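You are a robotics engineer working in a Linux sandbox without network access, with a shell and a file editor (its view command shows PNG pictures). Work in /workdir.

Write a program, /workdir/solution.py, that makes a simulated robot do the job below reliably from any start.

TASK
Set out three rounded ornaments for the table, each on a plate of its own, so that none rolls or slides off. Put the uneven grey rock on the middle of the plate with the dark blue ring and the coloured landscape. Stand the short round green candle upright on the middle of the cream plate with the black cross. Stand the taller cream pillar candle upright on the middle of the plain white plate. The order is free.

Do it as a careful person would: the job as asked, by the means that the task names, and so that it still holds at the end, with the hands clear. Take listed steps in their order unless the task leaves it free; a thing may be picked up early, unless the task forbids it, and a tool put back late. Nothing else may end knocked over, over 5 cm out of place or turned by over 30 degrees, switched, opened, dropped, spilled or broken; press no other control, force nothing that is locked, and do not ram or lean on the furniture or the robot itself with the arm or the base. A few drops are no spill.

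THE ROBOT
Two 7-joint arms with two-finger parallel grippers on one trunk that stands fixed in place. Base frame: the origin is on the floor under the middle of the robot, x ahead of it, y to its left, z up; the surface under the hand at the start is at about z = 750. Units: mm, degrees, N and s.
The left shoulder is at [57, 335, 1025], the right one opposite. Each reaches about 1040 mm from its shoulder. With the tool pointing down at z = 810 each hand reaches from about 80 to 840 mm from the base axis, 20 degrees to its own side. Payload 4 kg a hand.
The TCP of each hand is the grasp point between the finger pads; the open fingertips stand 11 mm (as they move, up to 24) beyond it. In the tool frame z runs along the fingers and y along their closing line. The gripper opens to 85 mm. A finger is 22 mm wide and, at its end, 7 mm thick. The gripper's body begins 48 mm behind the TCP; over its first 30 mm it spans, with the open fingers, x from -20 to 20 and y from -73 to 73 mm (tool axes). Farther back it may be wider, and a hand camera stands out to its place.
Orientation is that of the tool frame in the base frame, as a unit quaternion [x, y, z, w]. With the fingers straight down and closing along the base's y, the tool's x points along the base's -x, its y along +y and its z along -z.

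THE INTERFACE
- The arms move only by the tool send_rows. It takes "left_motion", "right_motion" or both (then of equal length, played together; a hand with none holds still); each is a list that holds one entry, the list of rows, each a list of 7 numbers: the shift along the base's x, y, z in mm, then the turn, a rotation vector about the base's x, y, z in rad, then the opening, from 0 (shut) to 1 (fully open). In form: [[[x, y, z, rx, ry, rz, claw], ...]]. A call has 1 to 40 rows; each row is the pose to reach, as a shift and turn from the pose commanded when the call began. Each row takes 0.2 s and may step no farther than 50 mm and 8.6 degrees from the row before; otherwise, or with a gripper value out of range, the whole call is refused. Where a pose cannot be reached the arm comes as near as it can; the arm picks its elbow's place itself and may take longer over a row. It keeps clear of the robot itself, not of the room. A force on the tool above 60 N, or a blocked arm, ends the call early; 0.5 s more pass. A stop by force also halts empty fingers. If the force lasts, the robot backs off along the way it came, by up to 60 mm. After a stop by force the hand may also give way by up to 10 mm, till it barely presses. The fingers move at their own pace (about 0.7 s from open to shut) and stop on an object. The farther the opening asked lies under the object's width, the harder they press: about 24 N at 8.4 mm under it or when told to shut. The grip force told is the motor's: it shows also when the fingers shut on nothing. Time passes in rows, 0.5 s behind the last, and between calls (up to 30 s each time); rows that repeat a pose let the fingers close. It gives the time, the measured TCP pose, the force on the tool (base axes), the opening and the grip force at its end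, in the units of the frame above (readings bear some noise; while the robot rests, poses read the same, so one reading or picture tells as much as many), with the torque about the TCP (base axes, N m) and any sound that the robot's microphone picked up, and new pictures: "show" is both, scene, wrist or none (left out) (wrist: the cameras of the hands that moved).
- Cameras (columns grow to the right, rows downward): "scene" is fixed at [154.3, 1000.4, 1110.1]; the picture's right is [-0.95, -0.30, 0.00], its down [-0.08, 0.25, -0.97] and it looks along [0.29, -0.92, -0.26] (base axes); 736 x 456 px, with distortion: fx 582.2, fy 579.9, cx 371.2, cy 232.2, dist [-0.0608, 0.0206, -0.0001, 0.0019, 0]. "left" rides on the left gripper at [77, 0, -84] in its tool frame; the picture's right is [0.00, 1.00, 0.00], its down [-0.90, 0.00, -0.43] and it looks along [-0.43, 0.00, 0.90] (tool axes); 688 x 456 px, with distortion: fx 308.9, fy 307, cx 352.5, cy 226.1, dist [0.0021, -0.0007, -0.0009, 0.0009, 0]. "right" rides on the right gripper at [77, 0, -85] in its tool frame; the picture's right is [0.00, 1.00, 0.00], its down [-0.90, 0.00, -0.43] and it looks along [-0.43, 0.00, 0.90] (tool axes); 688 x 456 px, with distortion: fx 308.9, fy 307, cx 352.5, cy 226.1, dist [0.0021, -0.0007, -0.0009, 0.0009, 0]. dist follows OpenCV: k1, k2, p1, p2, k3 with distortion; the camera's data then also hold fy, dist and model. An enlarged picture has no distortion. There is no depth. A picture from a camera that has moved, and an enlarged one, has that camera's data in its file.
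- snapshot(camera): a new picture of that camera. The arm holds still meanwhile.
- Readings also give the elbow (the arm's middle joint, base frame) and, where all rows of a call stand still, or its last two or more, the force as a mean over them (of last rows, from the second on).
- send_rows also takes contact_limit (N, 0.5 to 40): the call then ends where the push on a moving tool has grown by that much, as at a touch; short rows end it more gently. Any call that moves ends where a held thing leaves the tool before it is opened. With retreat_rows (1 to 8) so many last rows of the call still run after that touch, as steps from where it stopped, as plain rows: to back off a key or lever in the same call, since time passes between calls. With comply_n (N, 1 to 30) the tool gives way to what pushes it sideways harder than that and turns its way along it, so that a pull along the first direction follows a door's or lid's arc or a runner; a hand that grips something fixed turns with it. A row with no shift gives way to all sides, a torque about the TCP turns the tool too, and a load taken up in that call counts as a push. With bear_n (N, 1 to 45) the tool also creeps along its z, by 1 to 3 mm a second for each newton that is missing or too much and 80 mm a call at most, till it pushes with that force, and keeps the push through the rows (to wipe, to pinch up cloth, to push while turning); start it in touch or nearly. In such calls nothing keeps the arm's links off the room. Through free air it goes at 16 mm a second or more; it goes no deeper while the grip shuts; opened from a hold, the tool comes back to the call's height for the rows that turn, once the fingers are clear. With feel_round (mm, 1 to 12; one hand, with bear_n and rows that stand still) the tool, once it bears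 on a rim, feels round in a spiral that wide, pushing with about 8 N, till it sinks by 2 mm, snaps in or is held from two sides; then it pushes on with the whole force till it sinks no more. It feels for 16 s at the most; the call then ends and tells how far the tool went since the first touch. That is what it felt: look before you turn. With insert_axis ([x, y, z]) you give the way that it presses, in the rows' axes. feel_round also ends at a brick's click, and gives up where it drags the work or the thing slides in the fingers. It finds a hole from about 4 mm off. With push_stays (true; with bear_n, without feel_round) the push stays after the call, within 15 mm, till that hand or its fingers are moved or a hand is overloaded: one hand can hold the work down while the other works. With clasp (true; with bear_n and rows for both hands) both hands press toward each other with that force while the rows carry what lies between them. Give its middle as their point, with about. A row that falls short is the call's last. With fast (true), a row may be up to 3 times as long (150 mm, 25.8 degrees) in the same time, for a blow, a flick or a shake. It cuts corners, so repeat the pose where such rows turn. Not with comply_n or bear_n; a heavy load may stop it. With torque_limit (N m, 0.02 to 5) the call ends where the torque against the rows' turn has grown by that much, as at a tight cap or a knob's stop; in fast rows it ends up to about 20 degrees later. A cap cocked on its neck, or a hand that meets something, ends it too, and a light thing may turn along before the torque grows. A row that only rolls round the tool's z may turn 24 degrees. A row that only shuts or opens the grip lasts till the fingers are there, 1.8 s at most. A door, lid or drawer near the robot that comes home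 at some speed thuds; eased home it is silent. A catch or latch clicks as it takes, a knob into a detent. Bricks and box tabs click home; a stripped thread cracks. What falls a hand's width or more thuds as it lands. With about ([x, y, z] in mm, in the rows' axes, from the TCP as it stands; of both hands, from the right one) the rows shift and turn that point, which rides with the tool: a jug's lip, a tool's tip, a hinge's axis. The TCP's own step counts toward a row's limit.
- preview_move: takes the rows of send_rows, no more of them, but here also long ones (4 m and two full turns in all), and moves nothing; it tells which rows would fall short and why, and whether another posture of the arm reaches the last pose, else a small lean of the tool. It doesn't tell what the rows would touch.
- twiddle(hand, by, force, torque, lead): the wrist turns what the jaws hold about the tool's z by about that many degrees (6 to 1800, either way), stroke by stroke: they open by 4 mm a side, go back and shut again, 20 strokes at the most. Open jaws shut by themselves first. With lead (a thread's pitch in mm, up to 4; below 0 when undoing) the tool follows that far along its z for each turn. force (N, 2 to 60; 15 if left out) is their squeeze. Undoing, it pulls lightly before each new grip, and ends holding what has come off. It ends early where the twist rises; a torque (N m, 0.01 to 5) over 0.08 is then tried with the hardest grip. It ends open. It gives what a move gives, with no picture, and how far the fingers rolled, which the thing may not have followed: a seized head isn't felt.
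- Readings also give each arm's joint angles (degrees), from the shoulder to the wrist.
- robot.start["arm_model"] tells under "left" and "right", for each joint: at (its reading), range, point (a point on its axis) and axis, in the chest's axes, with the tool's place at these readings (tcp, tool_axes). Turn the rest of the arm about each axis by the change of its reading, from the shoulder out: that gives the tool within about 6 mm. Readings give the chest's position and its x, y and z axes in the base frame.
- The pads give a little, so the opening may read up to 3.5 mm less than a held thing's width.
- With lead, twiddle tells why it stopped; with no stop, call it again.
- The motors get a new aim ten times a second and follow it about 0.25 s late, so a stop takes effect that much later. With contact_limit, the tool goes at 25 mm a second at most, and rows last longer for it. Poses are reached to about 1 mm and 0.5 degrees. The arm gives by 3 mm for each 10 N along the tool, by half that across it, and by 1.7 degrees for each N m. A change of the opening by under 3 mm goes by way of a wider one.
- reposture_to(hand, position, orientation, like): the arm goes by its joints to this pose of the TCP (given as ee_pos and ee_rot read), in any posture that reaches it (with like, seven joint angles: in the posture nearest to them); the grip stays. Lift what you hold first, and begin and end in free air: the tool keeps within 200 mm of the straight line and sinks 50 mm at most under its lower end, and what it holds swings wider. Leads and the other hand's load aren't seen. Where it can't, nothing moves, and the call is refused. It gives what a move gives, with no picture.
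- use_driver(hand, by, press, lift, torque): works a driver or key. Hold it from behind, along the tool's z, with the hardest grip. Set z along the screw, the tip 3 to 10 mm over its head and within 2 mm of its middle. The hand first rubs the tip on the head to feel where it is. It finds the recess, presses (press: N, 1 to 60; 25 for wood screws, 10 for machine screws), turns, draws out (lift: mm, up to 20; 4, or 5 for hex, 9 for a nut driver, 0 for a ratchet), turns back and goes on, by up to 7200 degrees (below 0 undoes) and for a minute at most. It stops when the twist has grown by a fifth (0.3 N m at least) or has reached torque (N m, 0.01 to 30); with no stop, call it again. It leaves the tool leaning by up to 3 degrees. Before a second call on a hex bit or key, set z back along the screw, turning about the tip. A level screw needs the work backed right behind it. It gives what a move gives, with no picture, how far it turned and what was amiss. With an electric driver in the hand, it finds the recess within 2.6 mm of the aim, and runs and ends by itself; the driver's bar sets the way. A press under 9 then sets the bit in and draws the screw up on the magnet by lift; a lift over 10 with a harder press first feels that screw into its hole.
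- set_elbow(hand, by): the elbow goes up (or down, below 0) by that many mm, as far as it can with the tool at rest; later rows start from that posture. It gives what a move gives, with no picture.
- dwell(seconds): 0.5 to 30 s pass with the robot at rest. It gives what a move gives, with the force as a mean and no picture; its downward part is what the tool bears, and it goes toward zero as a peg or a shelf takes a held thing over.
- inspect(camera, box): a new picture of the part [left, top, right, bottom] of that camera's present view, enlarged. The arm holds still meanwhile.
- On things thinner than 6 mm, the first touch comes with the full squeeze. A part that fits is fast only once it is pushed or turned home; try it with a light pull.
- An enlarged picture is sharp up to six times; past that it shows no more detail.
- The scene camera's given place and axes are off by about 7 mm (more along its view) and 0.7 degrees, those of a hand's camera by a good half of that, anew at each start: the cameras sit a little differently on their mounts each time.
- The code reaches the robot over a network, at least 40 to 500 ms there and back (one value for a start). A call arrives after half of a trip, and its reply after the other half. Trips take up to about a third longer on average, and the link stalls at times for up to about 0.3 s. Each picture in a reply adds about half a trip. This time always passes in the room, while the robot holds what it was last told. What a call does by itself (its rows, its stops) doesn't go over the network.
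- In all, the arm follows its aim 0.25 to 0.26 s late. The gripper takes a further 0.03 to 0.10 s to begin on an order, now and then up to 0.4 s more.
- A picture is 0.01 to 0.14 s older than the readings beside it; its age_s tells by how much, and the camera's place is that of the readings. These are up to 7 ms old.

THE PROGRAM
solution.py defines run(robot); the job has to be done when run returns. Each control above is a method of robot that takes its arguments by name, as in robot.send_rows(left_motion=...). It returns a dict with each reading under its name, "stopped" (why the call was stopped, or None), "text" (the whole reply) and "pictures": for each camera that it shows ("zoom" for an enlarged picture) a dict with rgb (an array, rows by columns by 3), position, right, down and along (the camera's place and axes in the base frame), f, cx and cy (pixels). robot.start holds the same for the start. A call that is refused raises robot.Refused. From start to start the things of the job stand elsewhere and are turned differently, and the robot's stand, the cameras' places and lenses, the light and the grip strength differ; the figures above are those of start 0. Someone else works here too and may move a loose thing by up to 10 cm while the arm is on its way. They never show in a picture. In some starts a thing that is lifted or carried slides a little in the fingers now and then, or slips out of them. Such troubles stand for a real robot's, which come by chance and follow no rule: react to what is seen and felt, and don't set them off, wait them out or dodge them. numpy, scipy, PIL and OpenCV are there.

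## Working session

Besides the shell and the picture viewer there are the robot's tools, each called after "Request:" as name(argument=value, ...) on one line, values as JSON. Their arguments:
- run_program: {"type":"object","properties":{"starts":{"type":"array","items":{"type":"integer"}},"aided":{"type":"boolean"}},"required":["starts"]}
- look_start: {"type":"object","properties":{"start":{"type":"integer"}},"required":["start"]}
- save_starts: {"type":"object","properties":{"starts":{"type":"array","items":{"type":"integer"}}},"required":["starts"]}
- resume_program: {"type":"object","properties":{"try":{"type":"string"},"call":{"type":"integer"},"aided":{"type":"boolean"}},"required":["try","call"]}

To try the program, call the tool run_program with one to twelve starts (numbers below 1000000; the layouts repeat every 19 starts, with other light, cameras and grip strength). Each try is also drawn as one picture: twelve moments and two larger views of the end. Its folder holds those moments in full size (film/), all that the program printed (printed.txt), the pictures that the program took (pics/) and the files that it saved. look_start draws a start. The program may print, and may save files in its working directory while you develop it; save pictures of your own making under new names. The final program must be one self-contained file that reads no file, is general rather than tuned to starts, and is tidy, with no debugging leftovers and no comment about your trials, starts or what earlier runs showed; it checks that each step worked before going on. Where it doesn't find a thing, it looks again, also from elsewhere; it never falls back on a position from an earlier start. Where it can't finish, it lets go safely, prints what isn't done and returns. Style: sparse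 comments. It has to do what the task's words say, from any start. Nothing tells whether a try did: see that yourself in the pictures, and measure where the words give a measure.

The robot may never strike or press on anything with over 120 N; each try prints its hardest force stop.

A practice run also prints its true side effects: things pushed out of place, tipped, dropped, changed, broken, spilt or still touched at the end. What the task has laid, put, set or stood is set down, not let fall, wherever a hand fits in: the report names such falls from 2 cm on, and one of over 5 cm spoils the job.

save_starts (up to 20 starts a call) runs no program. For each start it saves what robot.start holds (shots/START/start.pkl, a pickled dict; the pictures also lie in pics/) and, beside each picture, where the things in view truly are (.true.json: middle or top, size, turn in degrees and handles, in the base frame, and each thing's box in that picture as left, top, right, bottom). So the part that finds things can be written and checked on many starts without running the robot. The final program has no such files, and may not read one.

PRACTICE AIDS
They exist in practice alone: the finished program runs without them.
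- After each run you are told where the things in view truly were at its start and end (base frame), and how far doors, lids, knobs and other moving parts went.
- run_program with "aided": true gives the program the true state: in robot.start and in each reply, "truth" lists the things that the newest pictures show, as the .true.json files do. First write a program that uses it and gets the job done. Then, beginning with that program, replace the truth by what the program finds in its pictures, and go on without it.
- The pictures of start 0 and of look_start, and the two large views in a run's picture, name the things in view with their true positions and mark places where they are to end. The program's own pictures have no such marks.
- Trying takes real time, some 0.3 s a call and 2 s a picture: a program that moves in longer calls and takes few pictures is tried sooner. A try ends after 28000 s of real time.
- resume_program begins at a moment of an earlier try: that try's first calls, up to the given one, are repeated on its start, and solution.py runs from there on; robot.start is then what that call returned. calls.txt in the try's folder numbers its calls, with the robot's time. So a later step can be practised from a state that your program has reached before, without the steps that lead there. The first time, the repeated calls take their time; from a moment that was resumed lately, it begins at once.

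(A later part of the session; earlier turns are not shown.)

Request:
run_program(starts=[19006,19957,20908,22810,24712,26613,28514,30417,32318], aided=false)

```text
start 19006: the program ran to its end; ended at 247 s after 125 calls; force stops 0; side effects: none; picture: runs/025_start19006/film.png
truly, at the start (base frame, mm): grey rock middle [893.0, -477.0, 773.0], turned -73.0 degrees; painted lake plate middle [482.0, -332.0, 759.0], turned 173.0 degrees; green candle middle [917.0, 137.0, 776.0], turned 52.0 degrees; painted cross plate middle [902.0, -230.0, 759.0], turned 105.0 degrees; cream pillar candle middle [418.0, 223.0, 804.0], turned -147.0 degrees; side plate middle [490.0, 15.0, 760.0], turned 23.0 degrees; smoked plastic grounds cup middle [409.0, -721.0, 778.0], turned 172.0 degrees; black coffee scoop middle [520.0, -730.0, 756.0], turned 142.0 degrees; black chamber stand middle [588.0, -664.0, 786.0], turned 180.0 degrees; paper towel middle [571.0, -634.0, 753.0], its own corners [[688.0, -604.0, 752.0], [492.0, -555.0, 760.0], [460.0, -665.0, 751.0], [664.0, -715.0, 751.0]], 93% lying open; bamboo stirring paddle middle [627.0, -646.0, 772.0], turned 142.0 degrees; mug middle [700.0, 350.0, 797.0], turned -160.0 degrees; igniter button middle [737.0, -598.0, 795.0], slid to -0.0 (shut 0.0, open 4.0)
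truly, at the end (base frame, mm): grey rock middle [479.0, -335.0, 791.0], turned -89.0 degrees; painted lake plate middle [482.0, -332.0, 759.0], turned 173.0 degrees; green candle middle [903.0, -229.0, 794.0], turned 21.0 degrees; painted cross plate middle [902.0, -230.0, 759.0], turned 105.0 degrees; cream pillar candle middle [487.0, 17.0, 810.0], turned -167.0 degrees; side plate middle [490.0, 15.0, 760.0], turned 23.0 degrees; paper towel middle [571.0, -634.0, 753.0], its own corners [[688.0, -604.0, 752.0], [492.0, -555.0, 760.0], [460.0, -665.0, 751.0], [664.0, -715.0, 751.0]], 93% lying open; black chamber stand middle [588.0, -664.0, 786.0], turned 180.0 degrees; bamboo stirring paddle middle [627.0, -646.0, 772.0], turned 142.0 degrees; teaspoon middle [640.0, 480.0, 757.0], turned -10.0 degrees; smoked plastic grounds cup middle [409.0, -721.0, 778.0], turned 172.0 degrees; black coffee scoop middle [520.0, -730.0, 756.0], turned 142.0 degrees; mug middle [700.0, 350.0, 797.0], turned -160.0 degrees; gas knob middle [748.0, -528.0, 789.0], turned to 0.0 degrees (shut 0.0, open 120.0); igniter button middle [737.0, -598.0, 795.0], slid to -0.0 (shut 0.0, open 4.0); butane burner middle [743.0, -565.0, 792.0], turned 171.0 degrees
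truly, parts that move: igniter button slides from 0 (shut) to 4 (open) mm: -0 at the start, -0 to -0 on the way, -0 at the end; gas knob turns from 0 (shut) to 120 (open) degrees: 0 at the start, 0 to 0 on the way, 0 at the end
The grey rock stands on the landscape plate.
The green candle stands on the cross plate.
The cream pillar candle stands on the white plate.

start 19957: the program ran to its end; ended at 239 s after 137 calls; force stops 0; side effects: none; picture: runs/025_start19957/film.png
truly, at the start (base frame, mm): grey rock middle [681.0, -233.0, 773.0], turned 107.0 degrees; painted lake plate middle [431.0, -242.0, 759.0], turned -78.0 degrees; green candle middle [722.0, 187.0, 776.0], turned 6.0 degrees; painted cross plate middle [710.0, 0.0, 759.0], turned 180.0 degrees; cream pillar candle middle [327.0, 427.0, 804.0], turned -97.0 degrees; side plate middle [313.0, 87.0, 760.0], turned 179.0 degrees; smoked plastic grounds cup middle [359.0, -671.0, 778.0], turned 172.0 degrees; black coffee scoop middle [470.0, -680.0, 756.0], turned 142.0 degrees; black chamber stand middle [538.0, -614.0, 786.0], turned 180.0 degrees; bamboo stirring paddle middle [577.0, -596.0, 772.0], turned 142.0 degrees; paper towel middle [521.0, -584.0, 753.0], its own corners [[638.0, -554.0, 752.0], [442.0, -505.0, 760.0], [410.0, -615.0, 751.0], [614.0, -665.0, 751.0]], 93% lying open; mug middle [650.0, 400.0, 797.0], turned -160.0 degrees; igniter button middle [687.0, -547.0, 795.0], slid to -0.0 (shut 0.0, open 4.0); butane burner middle [693.0, -515.0, 792.0], turned 171.0 degrees; mug middle [800.0, 380.0, 797.0], turned 150.0 degrees; gas knob middle [698.0, -478.0, 789.0], turned to 0.0 degrees (shut 0.0, open 120.0)
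truly, at the end (base frame, mm): grey rock middle [431.0, -242.0, 791.0], turned 31.0 degrees; painted lake plate middle [431.0, -242.0, 759.0], turned -78.0 degrees; green candle middle [710.0, -1.0, 794.0], turned 17.0 degrees; painted cross plate middle [710.0, 0.0, 759.0], turned 180.0 degrees; cream pillar candle middle [313.0, 86.0, 810.0], turned -143.0 degrees; side plate middle [313.0, 87.0, 760.0], turned 179.0 degrees; bamboo stirring paddle middle [577.0, -596.0, 772.0], turned 142.0 degrees; black chamber stand middle [538.0, -614.0, 786.0], turned 180.0 degrees; paper towel middle [521.0, -584.0, 753.0], its own corners [[638.0, -554.0, 752.0], [442.0, -505.0, 760.0], [410.0, -615.0, 751.0], [614.0, -665.0, 751.0]], 93% lying open; teaspoon middle [590.0, 530.0, 757.0], turned -10.0 degrees; black coffee scoop middle [470.0, -680.0, 756.0], turned 142.0 degrees; mug middle [650.0, 400.0, 797.0], turned -160.0 degrees; smoked plastic grounds cup middle [359.0, -671.0, 778.0], turned 172.0 degrees; sponge middle [630.0, 700.0, 766.0]; glass brewing chamber middle [839.0, -646.0, 979.0], turned 174.0 degrees; coaster middle [760.0, 540.0, 753.0], turned -170.0 degrees
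truly, parts that move: igniter button slides from 0 (shut) to 4 (open) mm: -0 at the start, -0 to -0 on the way, -0 at the end; gas knob turns from 0 (shut) to 120 (open) degrees: 0 at the start, 0 to 0 on the way, 0 at the end
The green candle: stopped in row 7 (left hand): the held thing left the tool; the commanded pose is now the measured one.
The green candle: stopped in row 5 (right hand): the held thing left the tool; the commanded pose is now the measured one.
The grey rock stands on the landscape plate.
The green candle stands on the cross plate.
The cream pillar candle stands on the white plate.

start 20908: the program ran to its end; ended at 271 s after 154 calls; force stops 0; side effects: none; picture: runs/025_start20908/film.png
truly, at the start (base frame, mm): grey rock middle [837.0, -388.0, 773.0], turned -63.0 degrees; painted lake plate middle [468.0, -346.0, 759.0], turned -174.0 degrees; green candle middle [732.0, 206.0, 776.0], turned -59.0 degrees; painted cross plate middle [790.0, -82.0, 759.0], turned -36.0 degrees; cream pillar candle middle [407.0, 444.0, 804.0], turned 49.0 degrees; side plate middle [423.0, 83.0, 760.0], turned -135.0 degrees; smoked plastic grounds cup middle [409.0, -721.0, 778.0], turned 172.0 degrees; black coffee scoop middle [520.0, -730.0, 756.0], turned 142.0 degrees; black chamber stand middle [588.0, -664.0, 786.0], turned 180.0 degrees; paper towel middle [571.0, -634.0, 753.0], its own corners [[688.0, -604.0, 752.0], [492.0, -555.0, 760.0], [460.0, -665.0, 751.0], [664.0, -715.0, 751.0]], 93% lying open; mug middle [700.0, 350.0, 797.0], turned -160.0 degrees; bamboo stirring paddle middle [627.0, -646.0, 772.0], turned 142.0 degrees; teaspoon middle [640.0, 480.0, 757.0], turned -10.0 degrees; igniter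 button middle [737.0, -598.0, 795.0], slid to -0.0 (shut 0.0, open 4.0); mug middle [850.0, 330.0, 797.0], turned 150.0 degrees; butane burner middle [743.0, -565.0, 792.0], turned 171.0 degrees
truly, at the end (base frame, mm): grey rock middle [470.0, -345.0, 791.0], turned -52.0 degrees; painted lake plate middle [468.0, -346.0, 759.0], turned -174.0 degrees; green candle middle [789.0, -82.0, 794.0], turned -88.0 degrees; painted cross plate middle [790.0, -82.0, 759.0], turned -36.0 degrees; cream pillar candle middle [422.0, 86.0, 810.0], turned -31.0 degrees; side plate middle [423.0, 83.0, 760.0], turned -135.0 degrees; paper towel middle [571.0, -634.0, 753.0], its own corners [[688.0, -604.0, 752.0], [492.0, -555.0, 760.0], [460.0, -665.0, 751.0], [664.0, -715.0, 751.0]], 93% lying open; bamboo stirring paddle middle [627.0, -646.0, 772.0], turned 142.0 degrees; black chamber stand middle [588.0, -664.0, 786.0], turned 180.0 degrees; teaspoon middle [640.0, 480.0, 757.0], turned -10.0 degrees; smoked plastic grounds cup middle [409.0, -721.0, 778.0], turned 172.0 degrees; black coffee scoop middle [520.0, -730.0, 756.0], turned 142.0 degrees; mug middle [700.0, 350.0, 797.0], turned -160.0 degrees; sponge middle [680.0, 650.0, 766.0]; gas knob middle [748.0, -528.0, 789.0], turned to 0.0 degrees (shut 0.0, open 120.0); igniter button middle [737.0, -598.0, 795.0], slid to -0.0 (shut 0.0, open 4.0)
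truly, parts that move: igniter button slides from 0 (shut) to 4 (open) mm: -0 at the start, -0 to -0 on the way, -0 at the end; gas knob turns from 0 (shut) to 120 (open) degrees: 0 at the start, 0 to 0 on the way, 0 at the end
The cream pillar candle: stopped in row 6 (left hand): the held thing left the tool; the commanded pose is now the measured one.
The cream pillar candle: stopped in row 6 (left hand): the held thing left the tool; the commanded pose is now the measured one.
The cream pillar candle: stopped in row 12 (left hand): the held thing left the tool; the commanded pose is now the measured one.
The grey rock stands on the landscape plate.
The green candle stands on the cross plate.
The cream pillar candle stands on the white plate.

start 22810: the program ran to its end; ended at 201 s after 102 calls; force stops 0; side effects: none; picture: runs/025_start22810/film.png
truly, at the start (base frame, mm): grey rock middle [853.0, -387.0, 773.0], turned 93.0 degrees; painted lake plate middle [519.0, -368.0, 759.0], turned 88.0 degrees; green candle middle [781.0, 127.0, 776.0], turned -171.0 degrees; painted cross plate middle [790.0, -160.0, 759.0], turned -85.0 degrees; cream pillar candle middle [524.0, 380.0, 804.0], turned 123.0 degrees; side plate middle [430.0, 88.0, 760.0], turned 178.0 degrees; smoked plastic grounds cup middle [409.0, -721.0, 778.0], turned 172.0 degrees; black coffee scoop middle [520.0, -730.0, 756.0], turned 142.0 degrees; black chamber stand middle [588.0, -664.0, 786.0], turned 180.0 degrees; paper towel middle [571.0, -634.0, 753.0], its own corners [[688.0, -604.0, 752.0], [492.0, -555.0, 760.0], [460.0, -665.0, 751.0], [664.0, -715.0, 751.0]], 93% lying open; bamboo stirring paddle middle [627.0, -646.0, 772.0], turned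 142.0 degrees; mug middle [700.0, 350.0, 797.0], turned -160.0 degrees; igniter button middle [737.0, -598.0, 795.0], slid to -0.0 (shut 0.0, open 4.0); mug middle [850.0, 330.0, 797.0], turned 150.0 degrees; butane burner middle [743.0, -565.0, 792.0], turned 171.0 degrees; teaspoon middle [640.0, 480.0, 757.0], turned -10.0 degrees
truly, at the end (base frame, mm): grey rock middle [519.0, -370.0, 791.0], turned 30.0 degrees; painted lake plate middle [519.0, -368.0, 759.0], turned 88.0 degrees; green candle middle [790.0, -160.0, 794.0], turned 169.0 degrees; painted cross plate middle [790.0, -160.0, 759.0], turned -85.0 degrees; cream pillar candle middle [428.0, 88.0, 810.0], turned 83.0 degrees; side plate middle [430.0, 88.0, 760.0], turned 178.0 degrees; paper towel middle [571.0, -634.0, 753.0], its own corners [[688.0, -604.0, 752.0], [492.0, -555.0, 760.0], [460.0, -665.0, 751.0], [664.0, -715.0, 751.0]], 93% lying open; black chamber stand middle [588.0, -664.0, 786.0], turned 180.0 degrees; bamboo stirring paddle middle [627.0, -646.0, 772.0], turned 142.0 degrees; smoked plastic grounds cup middle [409.0, -721.0, 778.0], turned 172.0 degrees; black coffee scoop middle [520.0, -730.0, 756.0], turned 142.0 degrees; mug middle [700.0, 350.0, 797.0], turned -160.0 degrees; gas knob middle [748.0, -528.0, 789.0], turned to 0.0 degrees (shut 0.0, open 120.0); butane burner middle [743.0, -565.0, 792.0], turned 171.0 degrees
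truly, parts that move: igniter button slides from 0 (shut) to 4 (open) mm: -0 at the start, -0 to -0 on the way, -0 at the end; gas knob turns from 0 (shut) to 120 (open) degrees: 0 at the start, 0 to 0 on the way, 0 at the end
The grey rock stands on the landscape plate.
The green candle stands on the cross plate.
The cream pillar candle stands on the white plate.

start 24712: the program ran to its end; ended at 163 s after 100 calls; force stops 0; side effects: none; picture: runs/025_start24712/film.png
truly, at the start (base frame, mm): grey rock middle [576.0, -158.0, 773.0], turned 18.0 degrees; painted lake plate middle [454.0, -389.0, 759.0], turned 120.0 degrees; green candle middle [764.0, 97.0, 776.0], turned -52.0 degrees; painted cross plate middle [797.0, -185.0, 759.0], turned 98.0 degrees; cream pillar candle middle [294.0, 348.0, 804.0], turned 39.0 degrees; side plate middle [363.0, 152.0, 760.0], turned -111.0 degrees; mug middle [650.0, 300.0, 797.0], turned -160.0 degrees; teaspoon middle [590.0, 430.0, 757.0], turned -10.0 degrees
truly, at the end (base frame, mm): grey rock middle [452.0, -389.0, 791.0], turned 24.0 degrees; painted lake plate middle [454.0, -389.0, 759.0], turned 120.0 degrees; green candle middle [794.0, -185.0, 794.0], turned -72.0 degrees; painted cross plate middle [797.0, -185.0, 759.0], turned 98.0 degrees; cream pillar candle middle [360.0, 154.0, 810.0], turned -2.0 degrees; side plate middle [363.0, 152.0, 760.0], turned -111.0 degrees; teaspoon middle [590.0, 430.0, 757.0], turned -10.0 degrees; paper towel middle [521.0, -684.0, 753.0], its own corners [[638.0, -654.0, 752.0], [442.0, -605.0, 760.0], [410.0, -715.0, 751.0], [613.0, -765.0, 751.0]], 93% lying open; bamboo stirring paddle middle [577.0, -696.0, 772.0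], turned 142.0 degrees; black chamber stand middle [538.0, -714.0, 786.0], turned 180.0 degrees; mug middle [650.0, 300.0, 797.0], turned -160.0 degrees; black coffee scoop middle [469.0, -780.0, 756.0], turned 142.0 degrees; smoked plastic grounds cup middle [359.0, -771.0, 778.0], turned 172.0 degrees; coaster middle [760.0, 440.0, 753.0], turned -170.0 degrees
truly, parts that move: gas knob turns from 0 (shut) to 120 (open) degrees: 0 at the start, 0 to 0 on the way, 0 at the end
The grey rock stands on the landscape plate.
The green candle stands on the cross plate.
The cream pillar candle stands on the white plate.

start 26613: the program ran to its end; ended at 187 s after 104 calls; force stops 0; side effects: none; picture: runs/025_start26613/film.png
truly, at the start (base frame, mm): grey rock middle [538.0, -439.0, 773.0], turned -103.0 degrees; painted lake plate middle [420.0, -217.0, 759.0], turned -86.0 degrees; green candle middle [618.0, 44.0, 776.0], turned -38.0 degrees; painted cross plate middle [738.0, -198.0, 759.0], turned 169.0 degrees; cream pillar candle middle [484.0, 279.0, 804.0], turned 166.0 degrees; side plate middle [362.0, 70.0, 760.0], turned 30.0 degrees; gas knob middle [698.0, -528.0, 789.0], turned to 0.0 degrees (shut 0.0, open 120.0); mug middle [650.0, 350.0, 797.0], turned -160.0 degrees
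truly, at the end (base frame, mm): grey rock middle [417.0, -218.0, 791.0], turned -145.0 degrees; painted lake plate middle [420.0, -217.0, 759.0], turned -86.0 degrees; green candle middle [737.0, -198.0, 794.0], turned -61.0 degrees; painted cross plate middle [738.0, -198.0, 759.0], turned 169.0 degrees; cream pillar candle middle [361.0, 71.0, 810.0], turned 130.0 degrees; side plate middle [362.0, 70.0, 760.0], turned 30.0 degrees; bamboo stirring paddle middle [577.0, -646.0, 772.0], turned 142.0 degrees; paper towel middle [521.0, -634.0, 753.0], its own corners [[638.0, -604.0, 752.0], [442.0, -555.0, 760.0], [410.0, -665.0, 751.0], [614.0, -715.0, 751.0]], 93% lying open; teaspoon middle [590.0, 480.0, 757.0], turned -10.0 degrees; black chamber stand middle [538.0, -664.0, 786.0], turned 180.0 degrees; mug middle [650.0, 350.0, 797.0], turned -160.0 degrees; gas knob middle [698.0, -528.0, 789.0], turned to 0.0 degrees (shut 0.0, open 120.0); igniter button middle [687.0, -597.0, 795.0], slid to -0.0 (shut 0.0, open 4.0); black coffee scoop middle [470.0, -730.0, 756.0], turned 142.0 degrees; smoked plastic grounds cup middle [359.0, -721.0, 778.0], turned 172.0 degrees; butane burner middle [693.0, -565.0, 792.0], turned 171.0 degrees
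truly, parts that move: gas knob turns from 0 (shut) to 120 (open) degrees: 0 at the start, 0 to 0 on the way, 0 at the end; igniter button slides from 0 (shut) to 4 (open) mm: -0 at the start, -0 to -0 on the way, -0 at the end
The grey rock stands on the landscape plate.
The green candle stands on the cross plate.
The cream pillar candle stands on the white plate.

start 28514: the program ran to its end; ended at 195 s after 105 calls; force stops 0; side effects: none; picture: runs/025_start28514/film.png
truly, at the start (base frame, mm): grey rock middle [698.0, -207.0, 773.0], turned -9.0 degrees; painted lake plate middle [323.0, -377.0, 759.0], turned 48.0 degrees; green candle middle [523.0, -49.0, 776.0], turned -61.0 degrees; painted cross plate middle [755.0, 68.0, 759.0], turned -91.0 degrees; cream pillar candle middle [344.0, 253.0, 804.0], turned 98.0 degrees; side plate middle [304.0, 35.0, 760.0], turned 114.0 degrees; mug middle [600.0, 350.0, 797.0], turned -160.0 degrees; gas knob middle [648.0, -528.0, 789.0], turned to 0.0 degrees (shut 0.0, open 120.0)
truly, at the end (base frame, mm): grey rock middle [324.0, -377.0, 791.0], turned -9.0 degrees; painted lake plate middle [323.0, -377.0, 759.0], turned 48.0 degrees; green candle middle [753.0, 68.0, 794.0], turned -42.0 degrees; painted cross plate middle [755.0, 68.0, 759.0], turned -91.0 degrees; cream pillar candle middle [303.0, 35.0, 810.0], turned 64.0 degrees; side plate middle [304.0, 35.0, 760.0], turned 114.0 degrees; teaspoon middle [540.0, 480.0, 757.0], turned -10.0 degrees; bamboo stirring paddle middle [527.0, -646.0, 772.0], turned 142.0 degrees; gas knob middle [648.0, -528.0, 789.0], turned to 0.0 degrees (shut 0.0, open 120.0); paper towel middle [471.0, -634.0, 753.0], its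 own corners [[588.0, -604.0, 752.0], [392.0, -555.0, 760.0], [360.0, -665.0, 751.0], [564.0, -715.0, 751.0]], 93% lying open; mug middle [600.0, 350.0, 797.0], turned -160.0 degrees; black chamber stand middle [488.0, -664.0, 786.0], turned 180.0 degrees; butane burner middle [643.0, -565.0, 792.0], turned 171.0 degrees; sponge middle [580.0, 650.0, 766.0]; black coffee scoop middle [420.0, -730.0, 756.0], turned 142.0 degrees; smoked plastic grounds cup middle [309.0, -721.0, 778.0], turned 172.0 degrees
truly, parts that move: gas knob turns from 0 (shut) to 120 (open) degrees: 0 at the start, 0 to 0 on the way, 0 at the end; igniter button slides from 0 (shut) to 4 (open) mm: -0 at the start, -0 to -0 on the way, -0 at the end
The grey rock stands on the landscape plate.
The green candle stands on the cross plate.
The cream pillar candle stands on the white plate.

start 30417: the program ran to its end; ended at 205 s after 106 calls; force stops 0; side effects: none; picture: runs/025_start30417/film.png
truly, at the start (base frame, mm): grey rock middle [742.0, -429.0, 773.0], turned 46.0 degrees; painted lake plate middle [317.0, -305.0, 759.0], turned -179.0 degrees; green candle middle [586.0, 122.0, 776.0], turned -174.0 degrees; painted cross plate middle [807.0, 50.0, 759.0], turned 180.0 degrees; cream pillar candle middle [322.0, 272.0, 804.0], turned 103.0 degrees; side plate middle [344.0, 40.0, 760.0], turned -149.0 degrees; mug middle [650.0, 350.0, 797.0], turned -160.0 degrees; gas knob middle [698.0, -528.0, 789.0], turned to 0.0 degrees (shut 0.0, open 120.0); butane burner middle [693.0, -565.0, 792.0], turned 171.0 degrees; igniter button middle [687.0, -597.0, 795.0], slid to -0.0 (shut 0.0, open 4.0); bamboo stirring paddle middle [577.0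, -646.0, 772.0], turned 142.0 degrees; paper towel middle [521.0, -634.0, 753.0], its own corners [[638.0, -604.0, 752.0], [442.0, -555.0, 760.0], [410.0, -665.0, 751.0], [614.0, -715.0, 751.0]], 93% lying open; teaspoon middle [590.0, 480.0, 757.0], turned -10.0 degrees; mug middle [800.0, 330.0, 797.0], turned 150.0 degrees; black chamber stand middle [538.0, -664.0, 786.0], turned 180.0 degrees
truly, at the end (base frame, mm): grey rock middle [315.0, -302.0, 791.0], turned -36.0 degrees; painted lake plate middle [317.0, -305.0, 759.0], turned -179.0 degrees; green candle middle [805.0, 49.0, 794.0], turned -174.0 degrees; painted cross plate middle [807.0, 50.0, 759.0], turned 180.0 degrees; cream pillar candle middle [345.0, 39.0, 810.0], turned 55.0 degrees; side plate middle [344.0, 40.0, 760.0], turned -149.0 degrees; teaspoon middle [590.0, 480.0, 757.0], turned -10.0 degrees; bamboo stirring paddle middle [577.0, -646.0, 772.0], turned 142.0 degrees; paper towel middle [521.0, -634.0, 753.0], its own corners [[638.0, -604.0, 752.0], [442.0, -555.0, 760.0], [410.0, -665.0, 751.0], [614.0, -715.0, 751.0]], 93% lying open; black chamber stand middle [538.0, -664.0, 786.0], turned 180.0 degrees; mug middle [650.0, 350.0, 797.0], turned -160.0 degrees; gas knob middle [698.0, -528.0, 789.0], turned to 0.0 degrees (shut 0.0, open 120.0); black coffee scoop middle [470.0, -730.0, 756.0], turned 142.0 degrees; smoked plastic grounds cup middle [359.0, -721.0, 778.0], turned 172.0 degrees; butane burner middle [693.0, -565.0, 792.0], turned 171.0 degrees; coaster middle [760.0, 490.0, 753.0], turned -170.0 degrees
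truly, parts that move: gas knob turns from 0 (shut) to 120 (open) degrees: 0 at the start, 0 to 0 on the way, 0 at the end; igniter button slides from 0 (shut) to 4 (open) mm: -0 at the start, -0 to -0 on the way, -0 at the end
The grey rock stands on the landscape plate.
The green candle stands on the cross plate.
The cream pillar candle stands on the white plate.

start 32318: the program ran to its end; ended at 185 s after 110 calls; force stops 0; side effects: none; picture: runs/025_start32318/film.png
truly, at the start (base frame, mm): grey rock middle [864.0, -296.0, 773.0], turned 80.0 degrees; painted lake plate middle [472.0, -330.0, 759.0], turned 178.0 degrees; green candle middle [708.0, 181.0, 776.0], turned 32.0 degrees; painted cross plate middle [801.0, -103.0, 759.0], turned 174.0 degrees; cream pillar candle middle [372.0, 296.0, 804.0], turned 168.0 degrees; side plate middle [322.0, -88.0, 760.0], turned 179.0 degrees; mug middle [650.0, 350.0, 797.0], turned -160.0 degrees; gas knob middle [698.0, -528.0, 789.0], turned to 0.0 degrees (shut 0.0, open 120.0)
truly, at the end (base frame, mm): grey rock middle [473.0, -326.0, 791.0], turned 78.0 degrees; painted lake plate middle [472.0, -330.0, 759.0], turned 178.0 degrees; green candle middle [799.0, -103.0, 794.0], turned 9.0 degrees; painted cross plate middle [801.0, -103.0, 759.0], turned 174.0 degrees; cream pillar candle middle [321.0, -87.0, 810.0], turned 117.0 degrees; side plate middle [322.0, -88.0, 760.0], turned 179.0 degrees; teaspoon middle [590.0, 480.0, 757.0], turned -10.0 degrees; bamboo stirring paddle middle [577.0, -646.0, 772.0], turned 142.0 degrees; paper towel middle [521.0, -634.0, 753.0], its own corners [[638.0, -604.0, 752.0], [442.0, -555.0, 760.0], [410.0, -665.0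, 751.0], [614.0, -715.0, 751.0]], 93% lying open; black chamber stand middle [538.0, -664.0, 786.0], turned 180.0 degrees; mug middle [650.0, 350.0, 797.0], turned -160.0 degrees; gas knob middle [698.0, -528.0, 789.0], turned to 0.0 degrees (shut 0.0, open 120.0); black coffee scoop middle [470.0, -730.0, 756.0], turned 142.0 degrees; smoked plastic grounds cup middle [359.0, -721.0, 778.0], turned 172.0 degrees; butane burner middle [693.0, -565.0, 792.0], turned 171.0 degrees; glass brewing chamber middle [839.0, -696.0, 979.0], turned 174.0 degrees
truly, parts that move: gas knob turns from 0 (shut) to 120 (open) degrees: 0 at the start, 0 to 0 on the way, 0 at the end; igniter button slides from 0 (shut) to 4 (open) mm: -0 at the start, -0 to -0 on the way, -0 at the end
The grey rock stands on the landscape plate.
The green candle stands on the cross plate.
The cream pillar candle stands on the white plate.
```

View /workdir/runs/025_start20908/film.png

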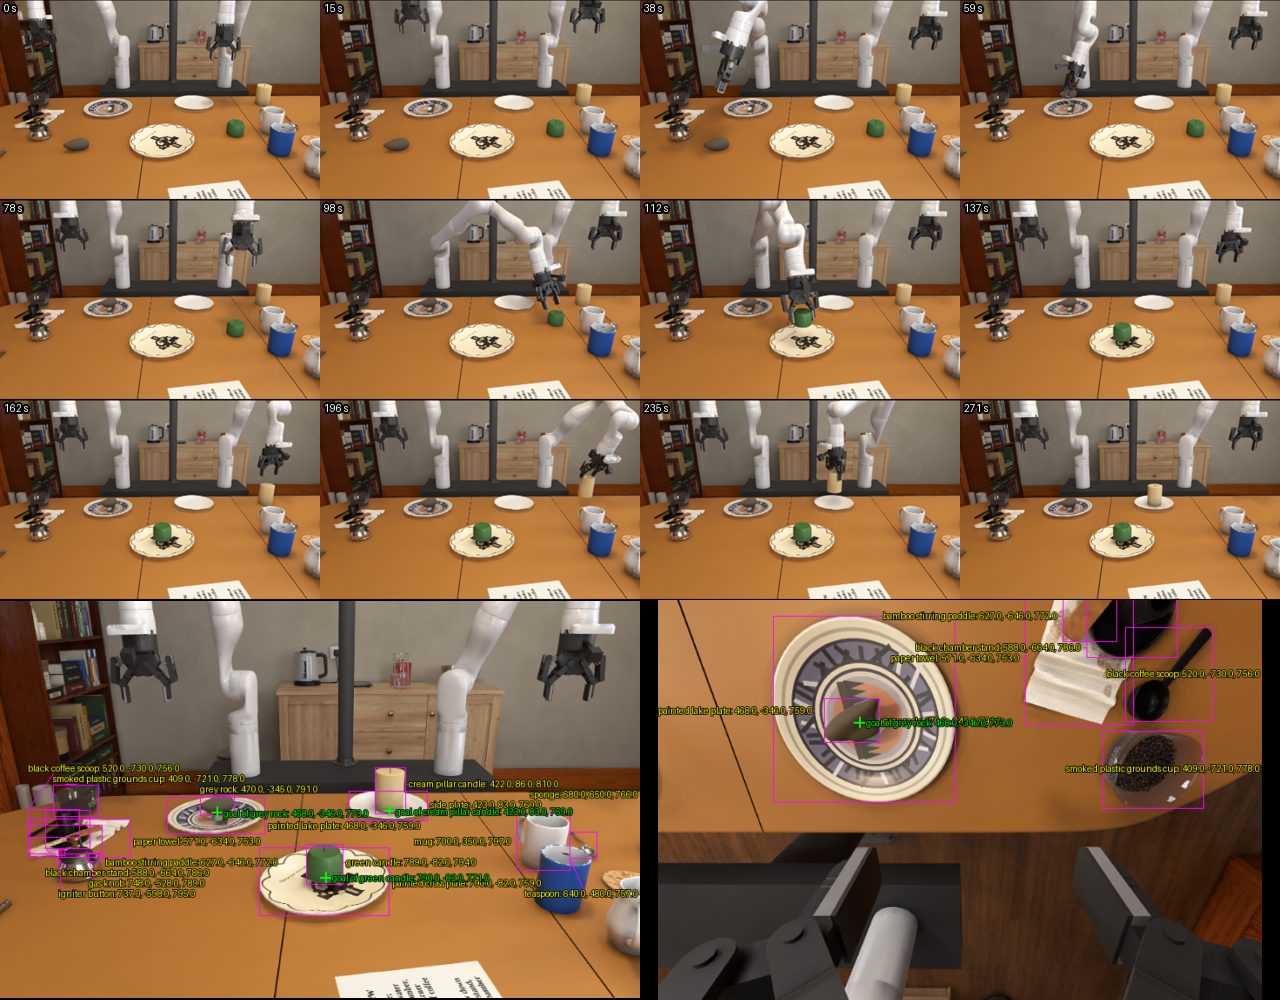

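View /workdir/runs/025_start19957/film.png

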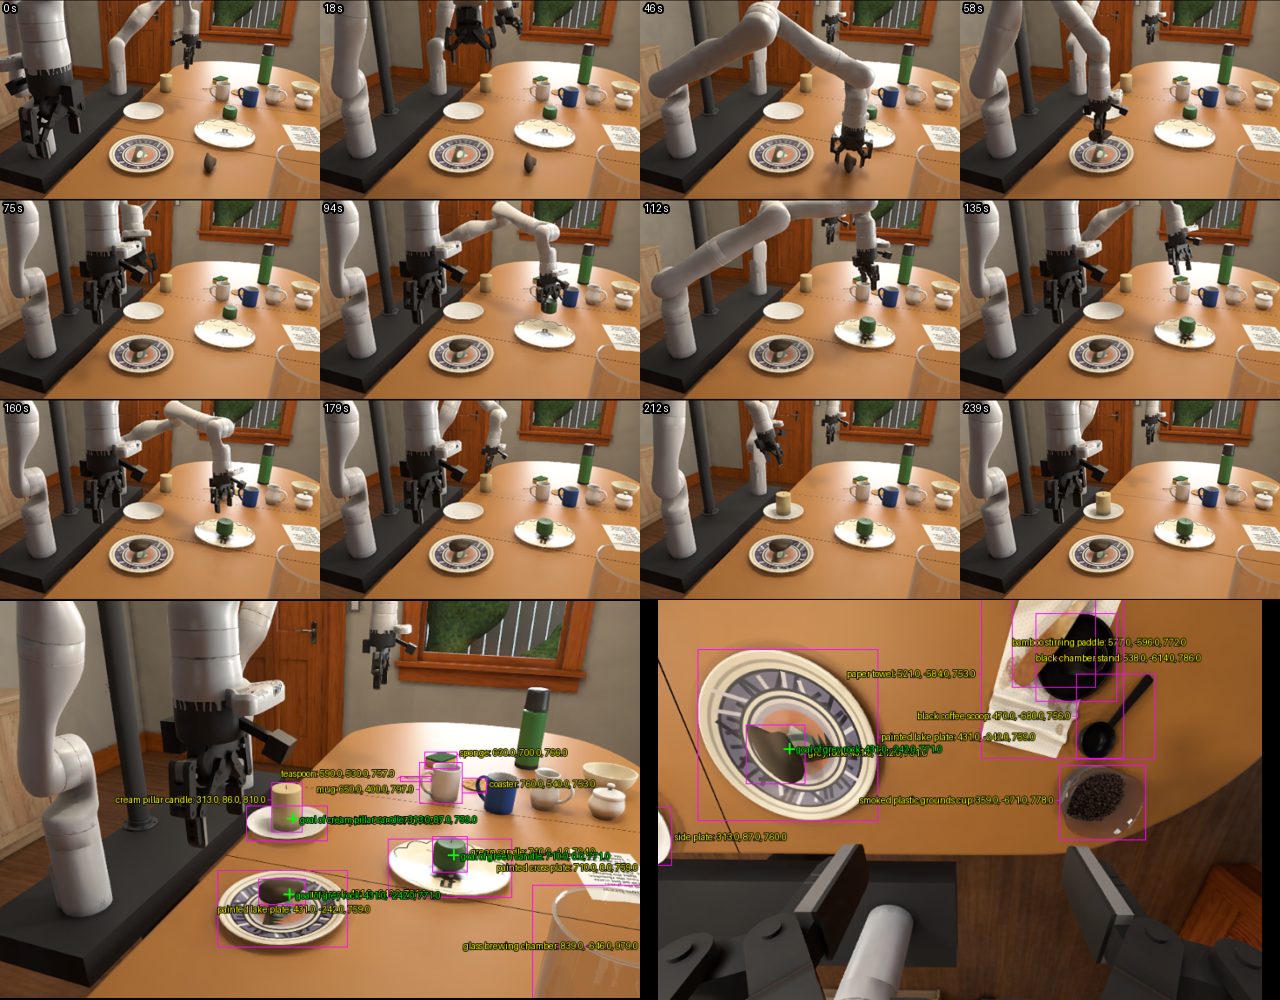

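```bash
cd /workdir && md5sum solution.py dev/final_v4.py && grep -c "left the tool" runs/024_*/printed.txt runs/025_*/printed.txt | grep -v ":0"; cat runs/024_*/printed.txt runs/025_*/printed.txt | grep -v "stands on\|left the tool" | wc -l
```

```text
aed10e059395021753a9108dfe07890e  solution.py
aed10e059395021753a9108dfe07890e  dev/final_v4.py
runs/025_start19957/printed.txt:2
runs/025_start20908/printed.txt:3
0
```

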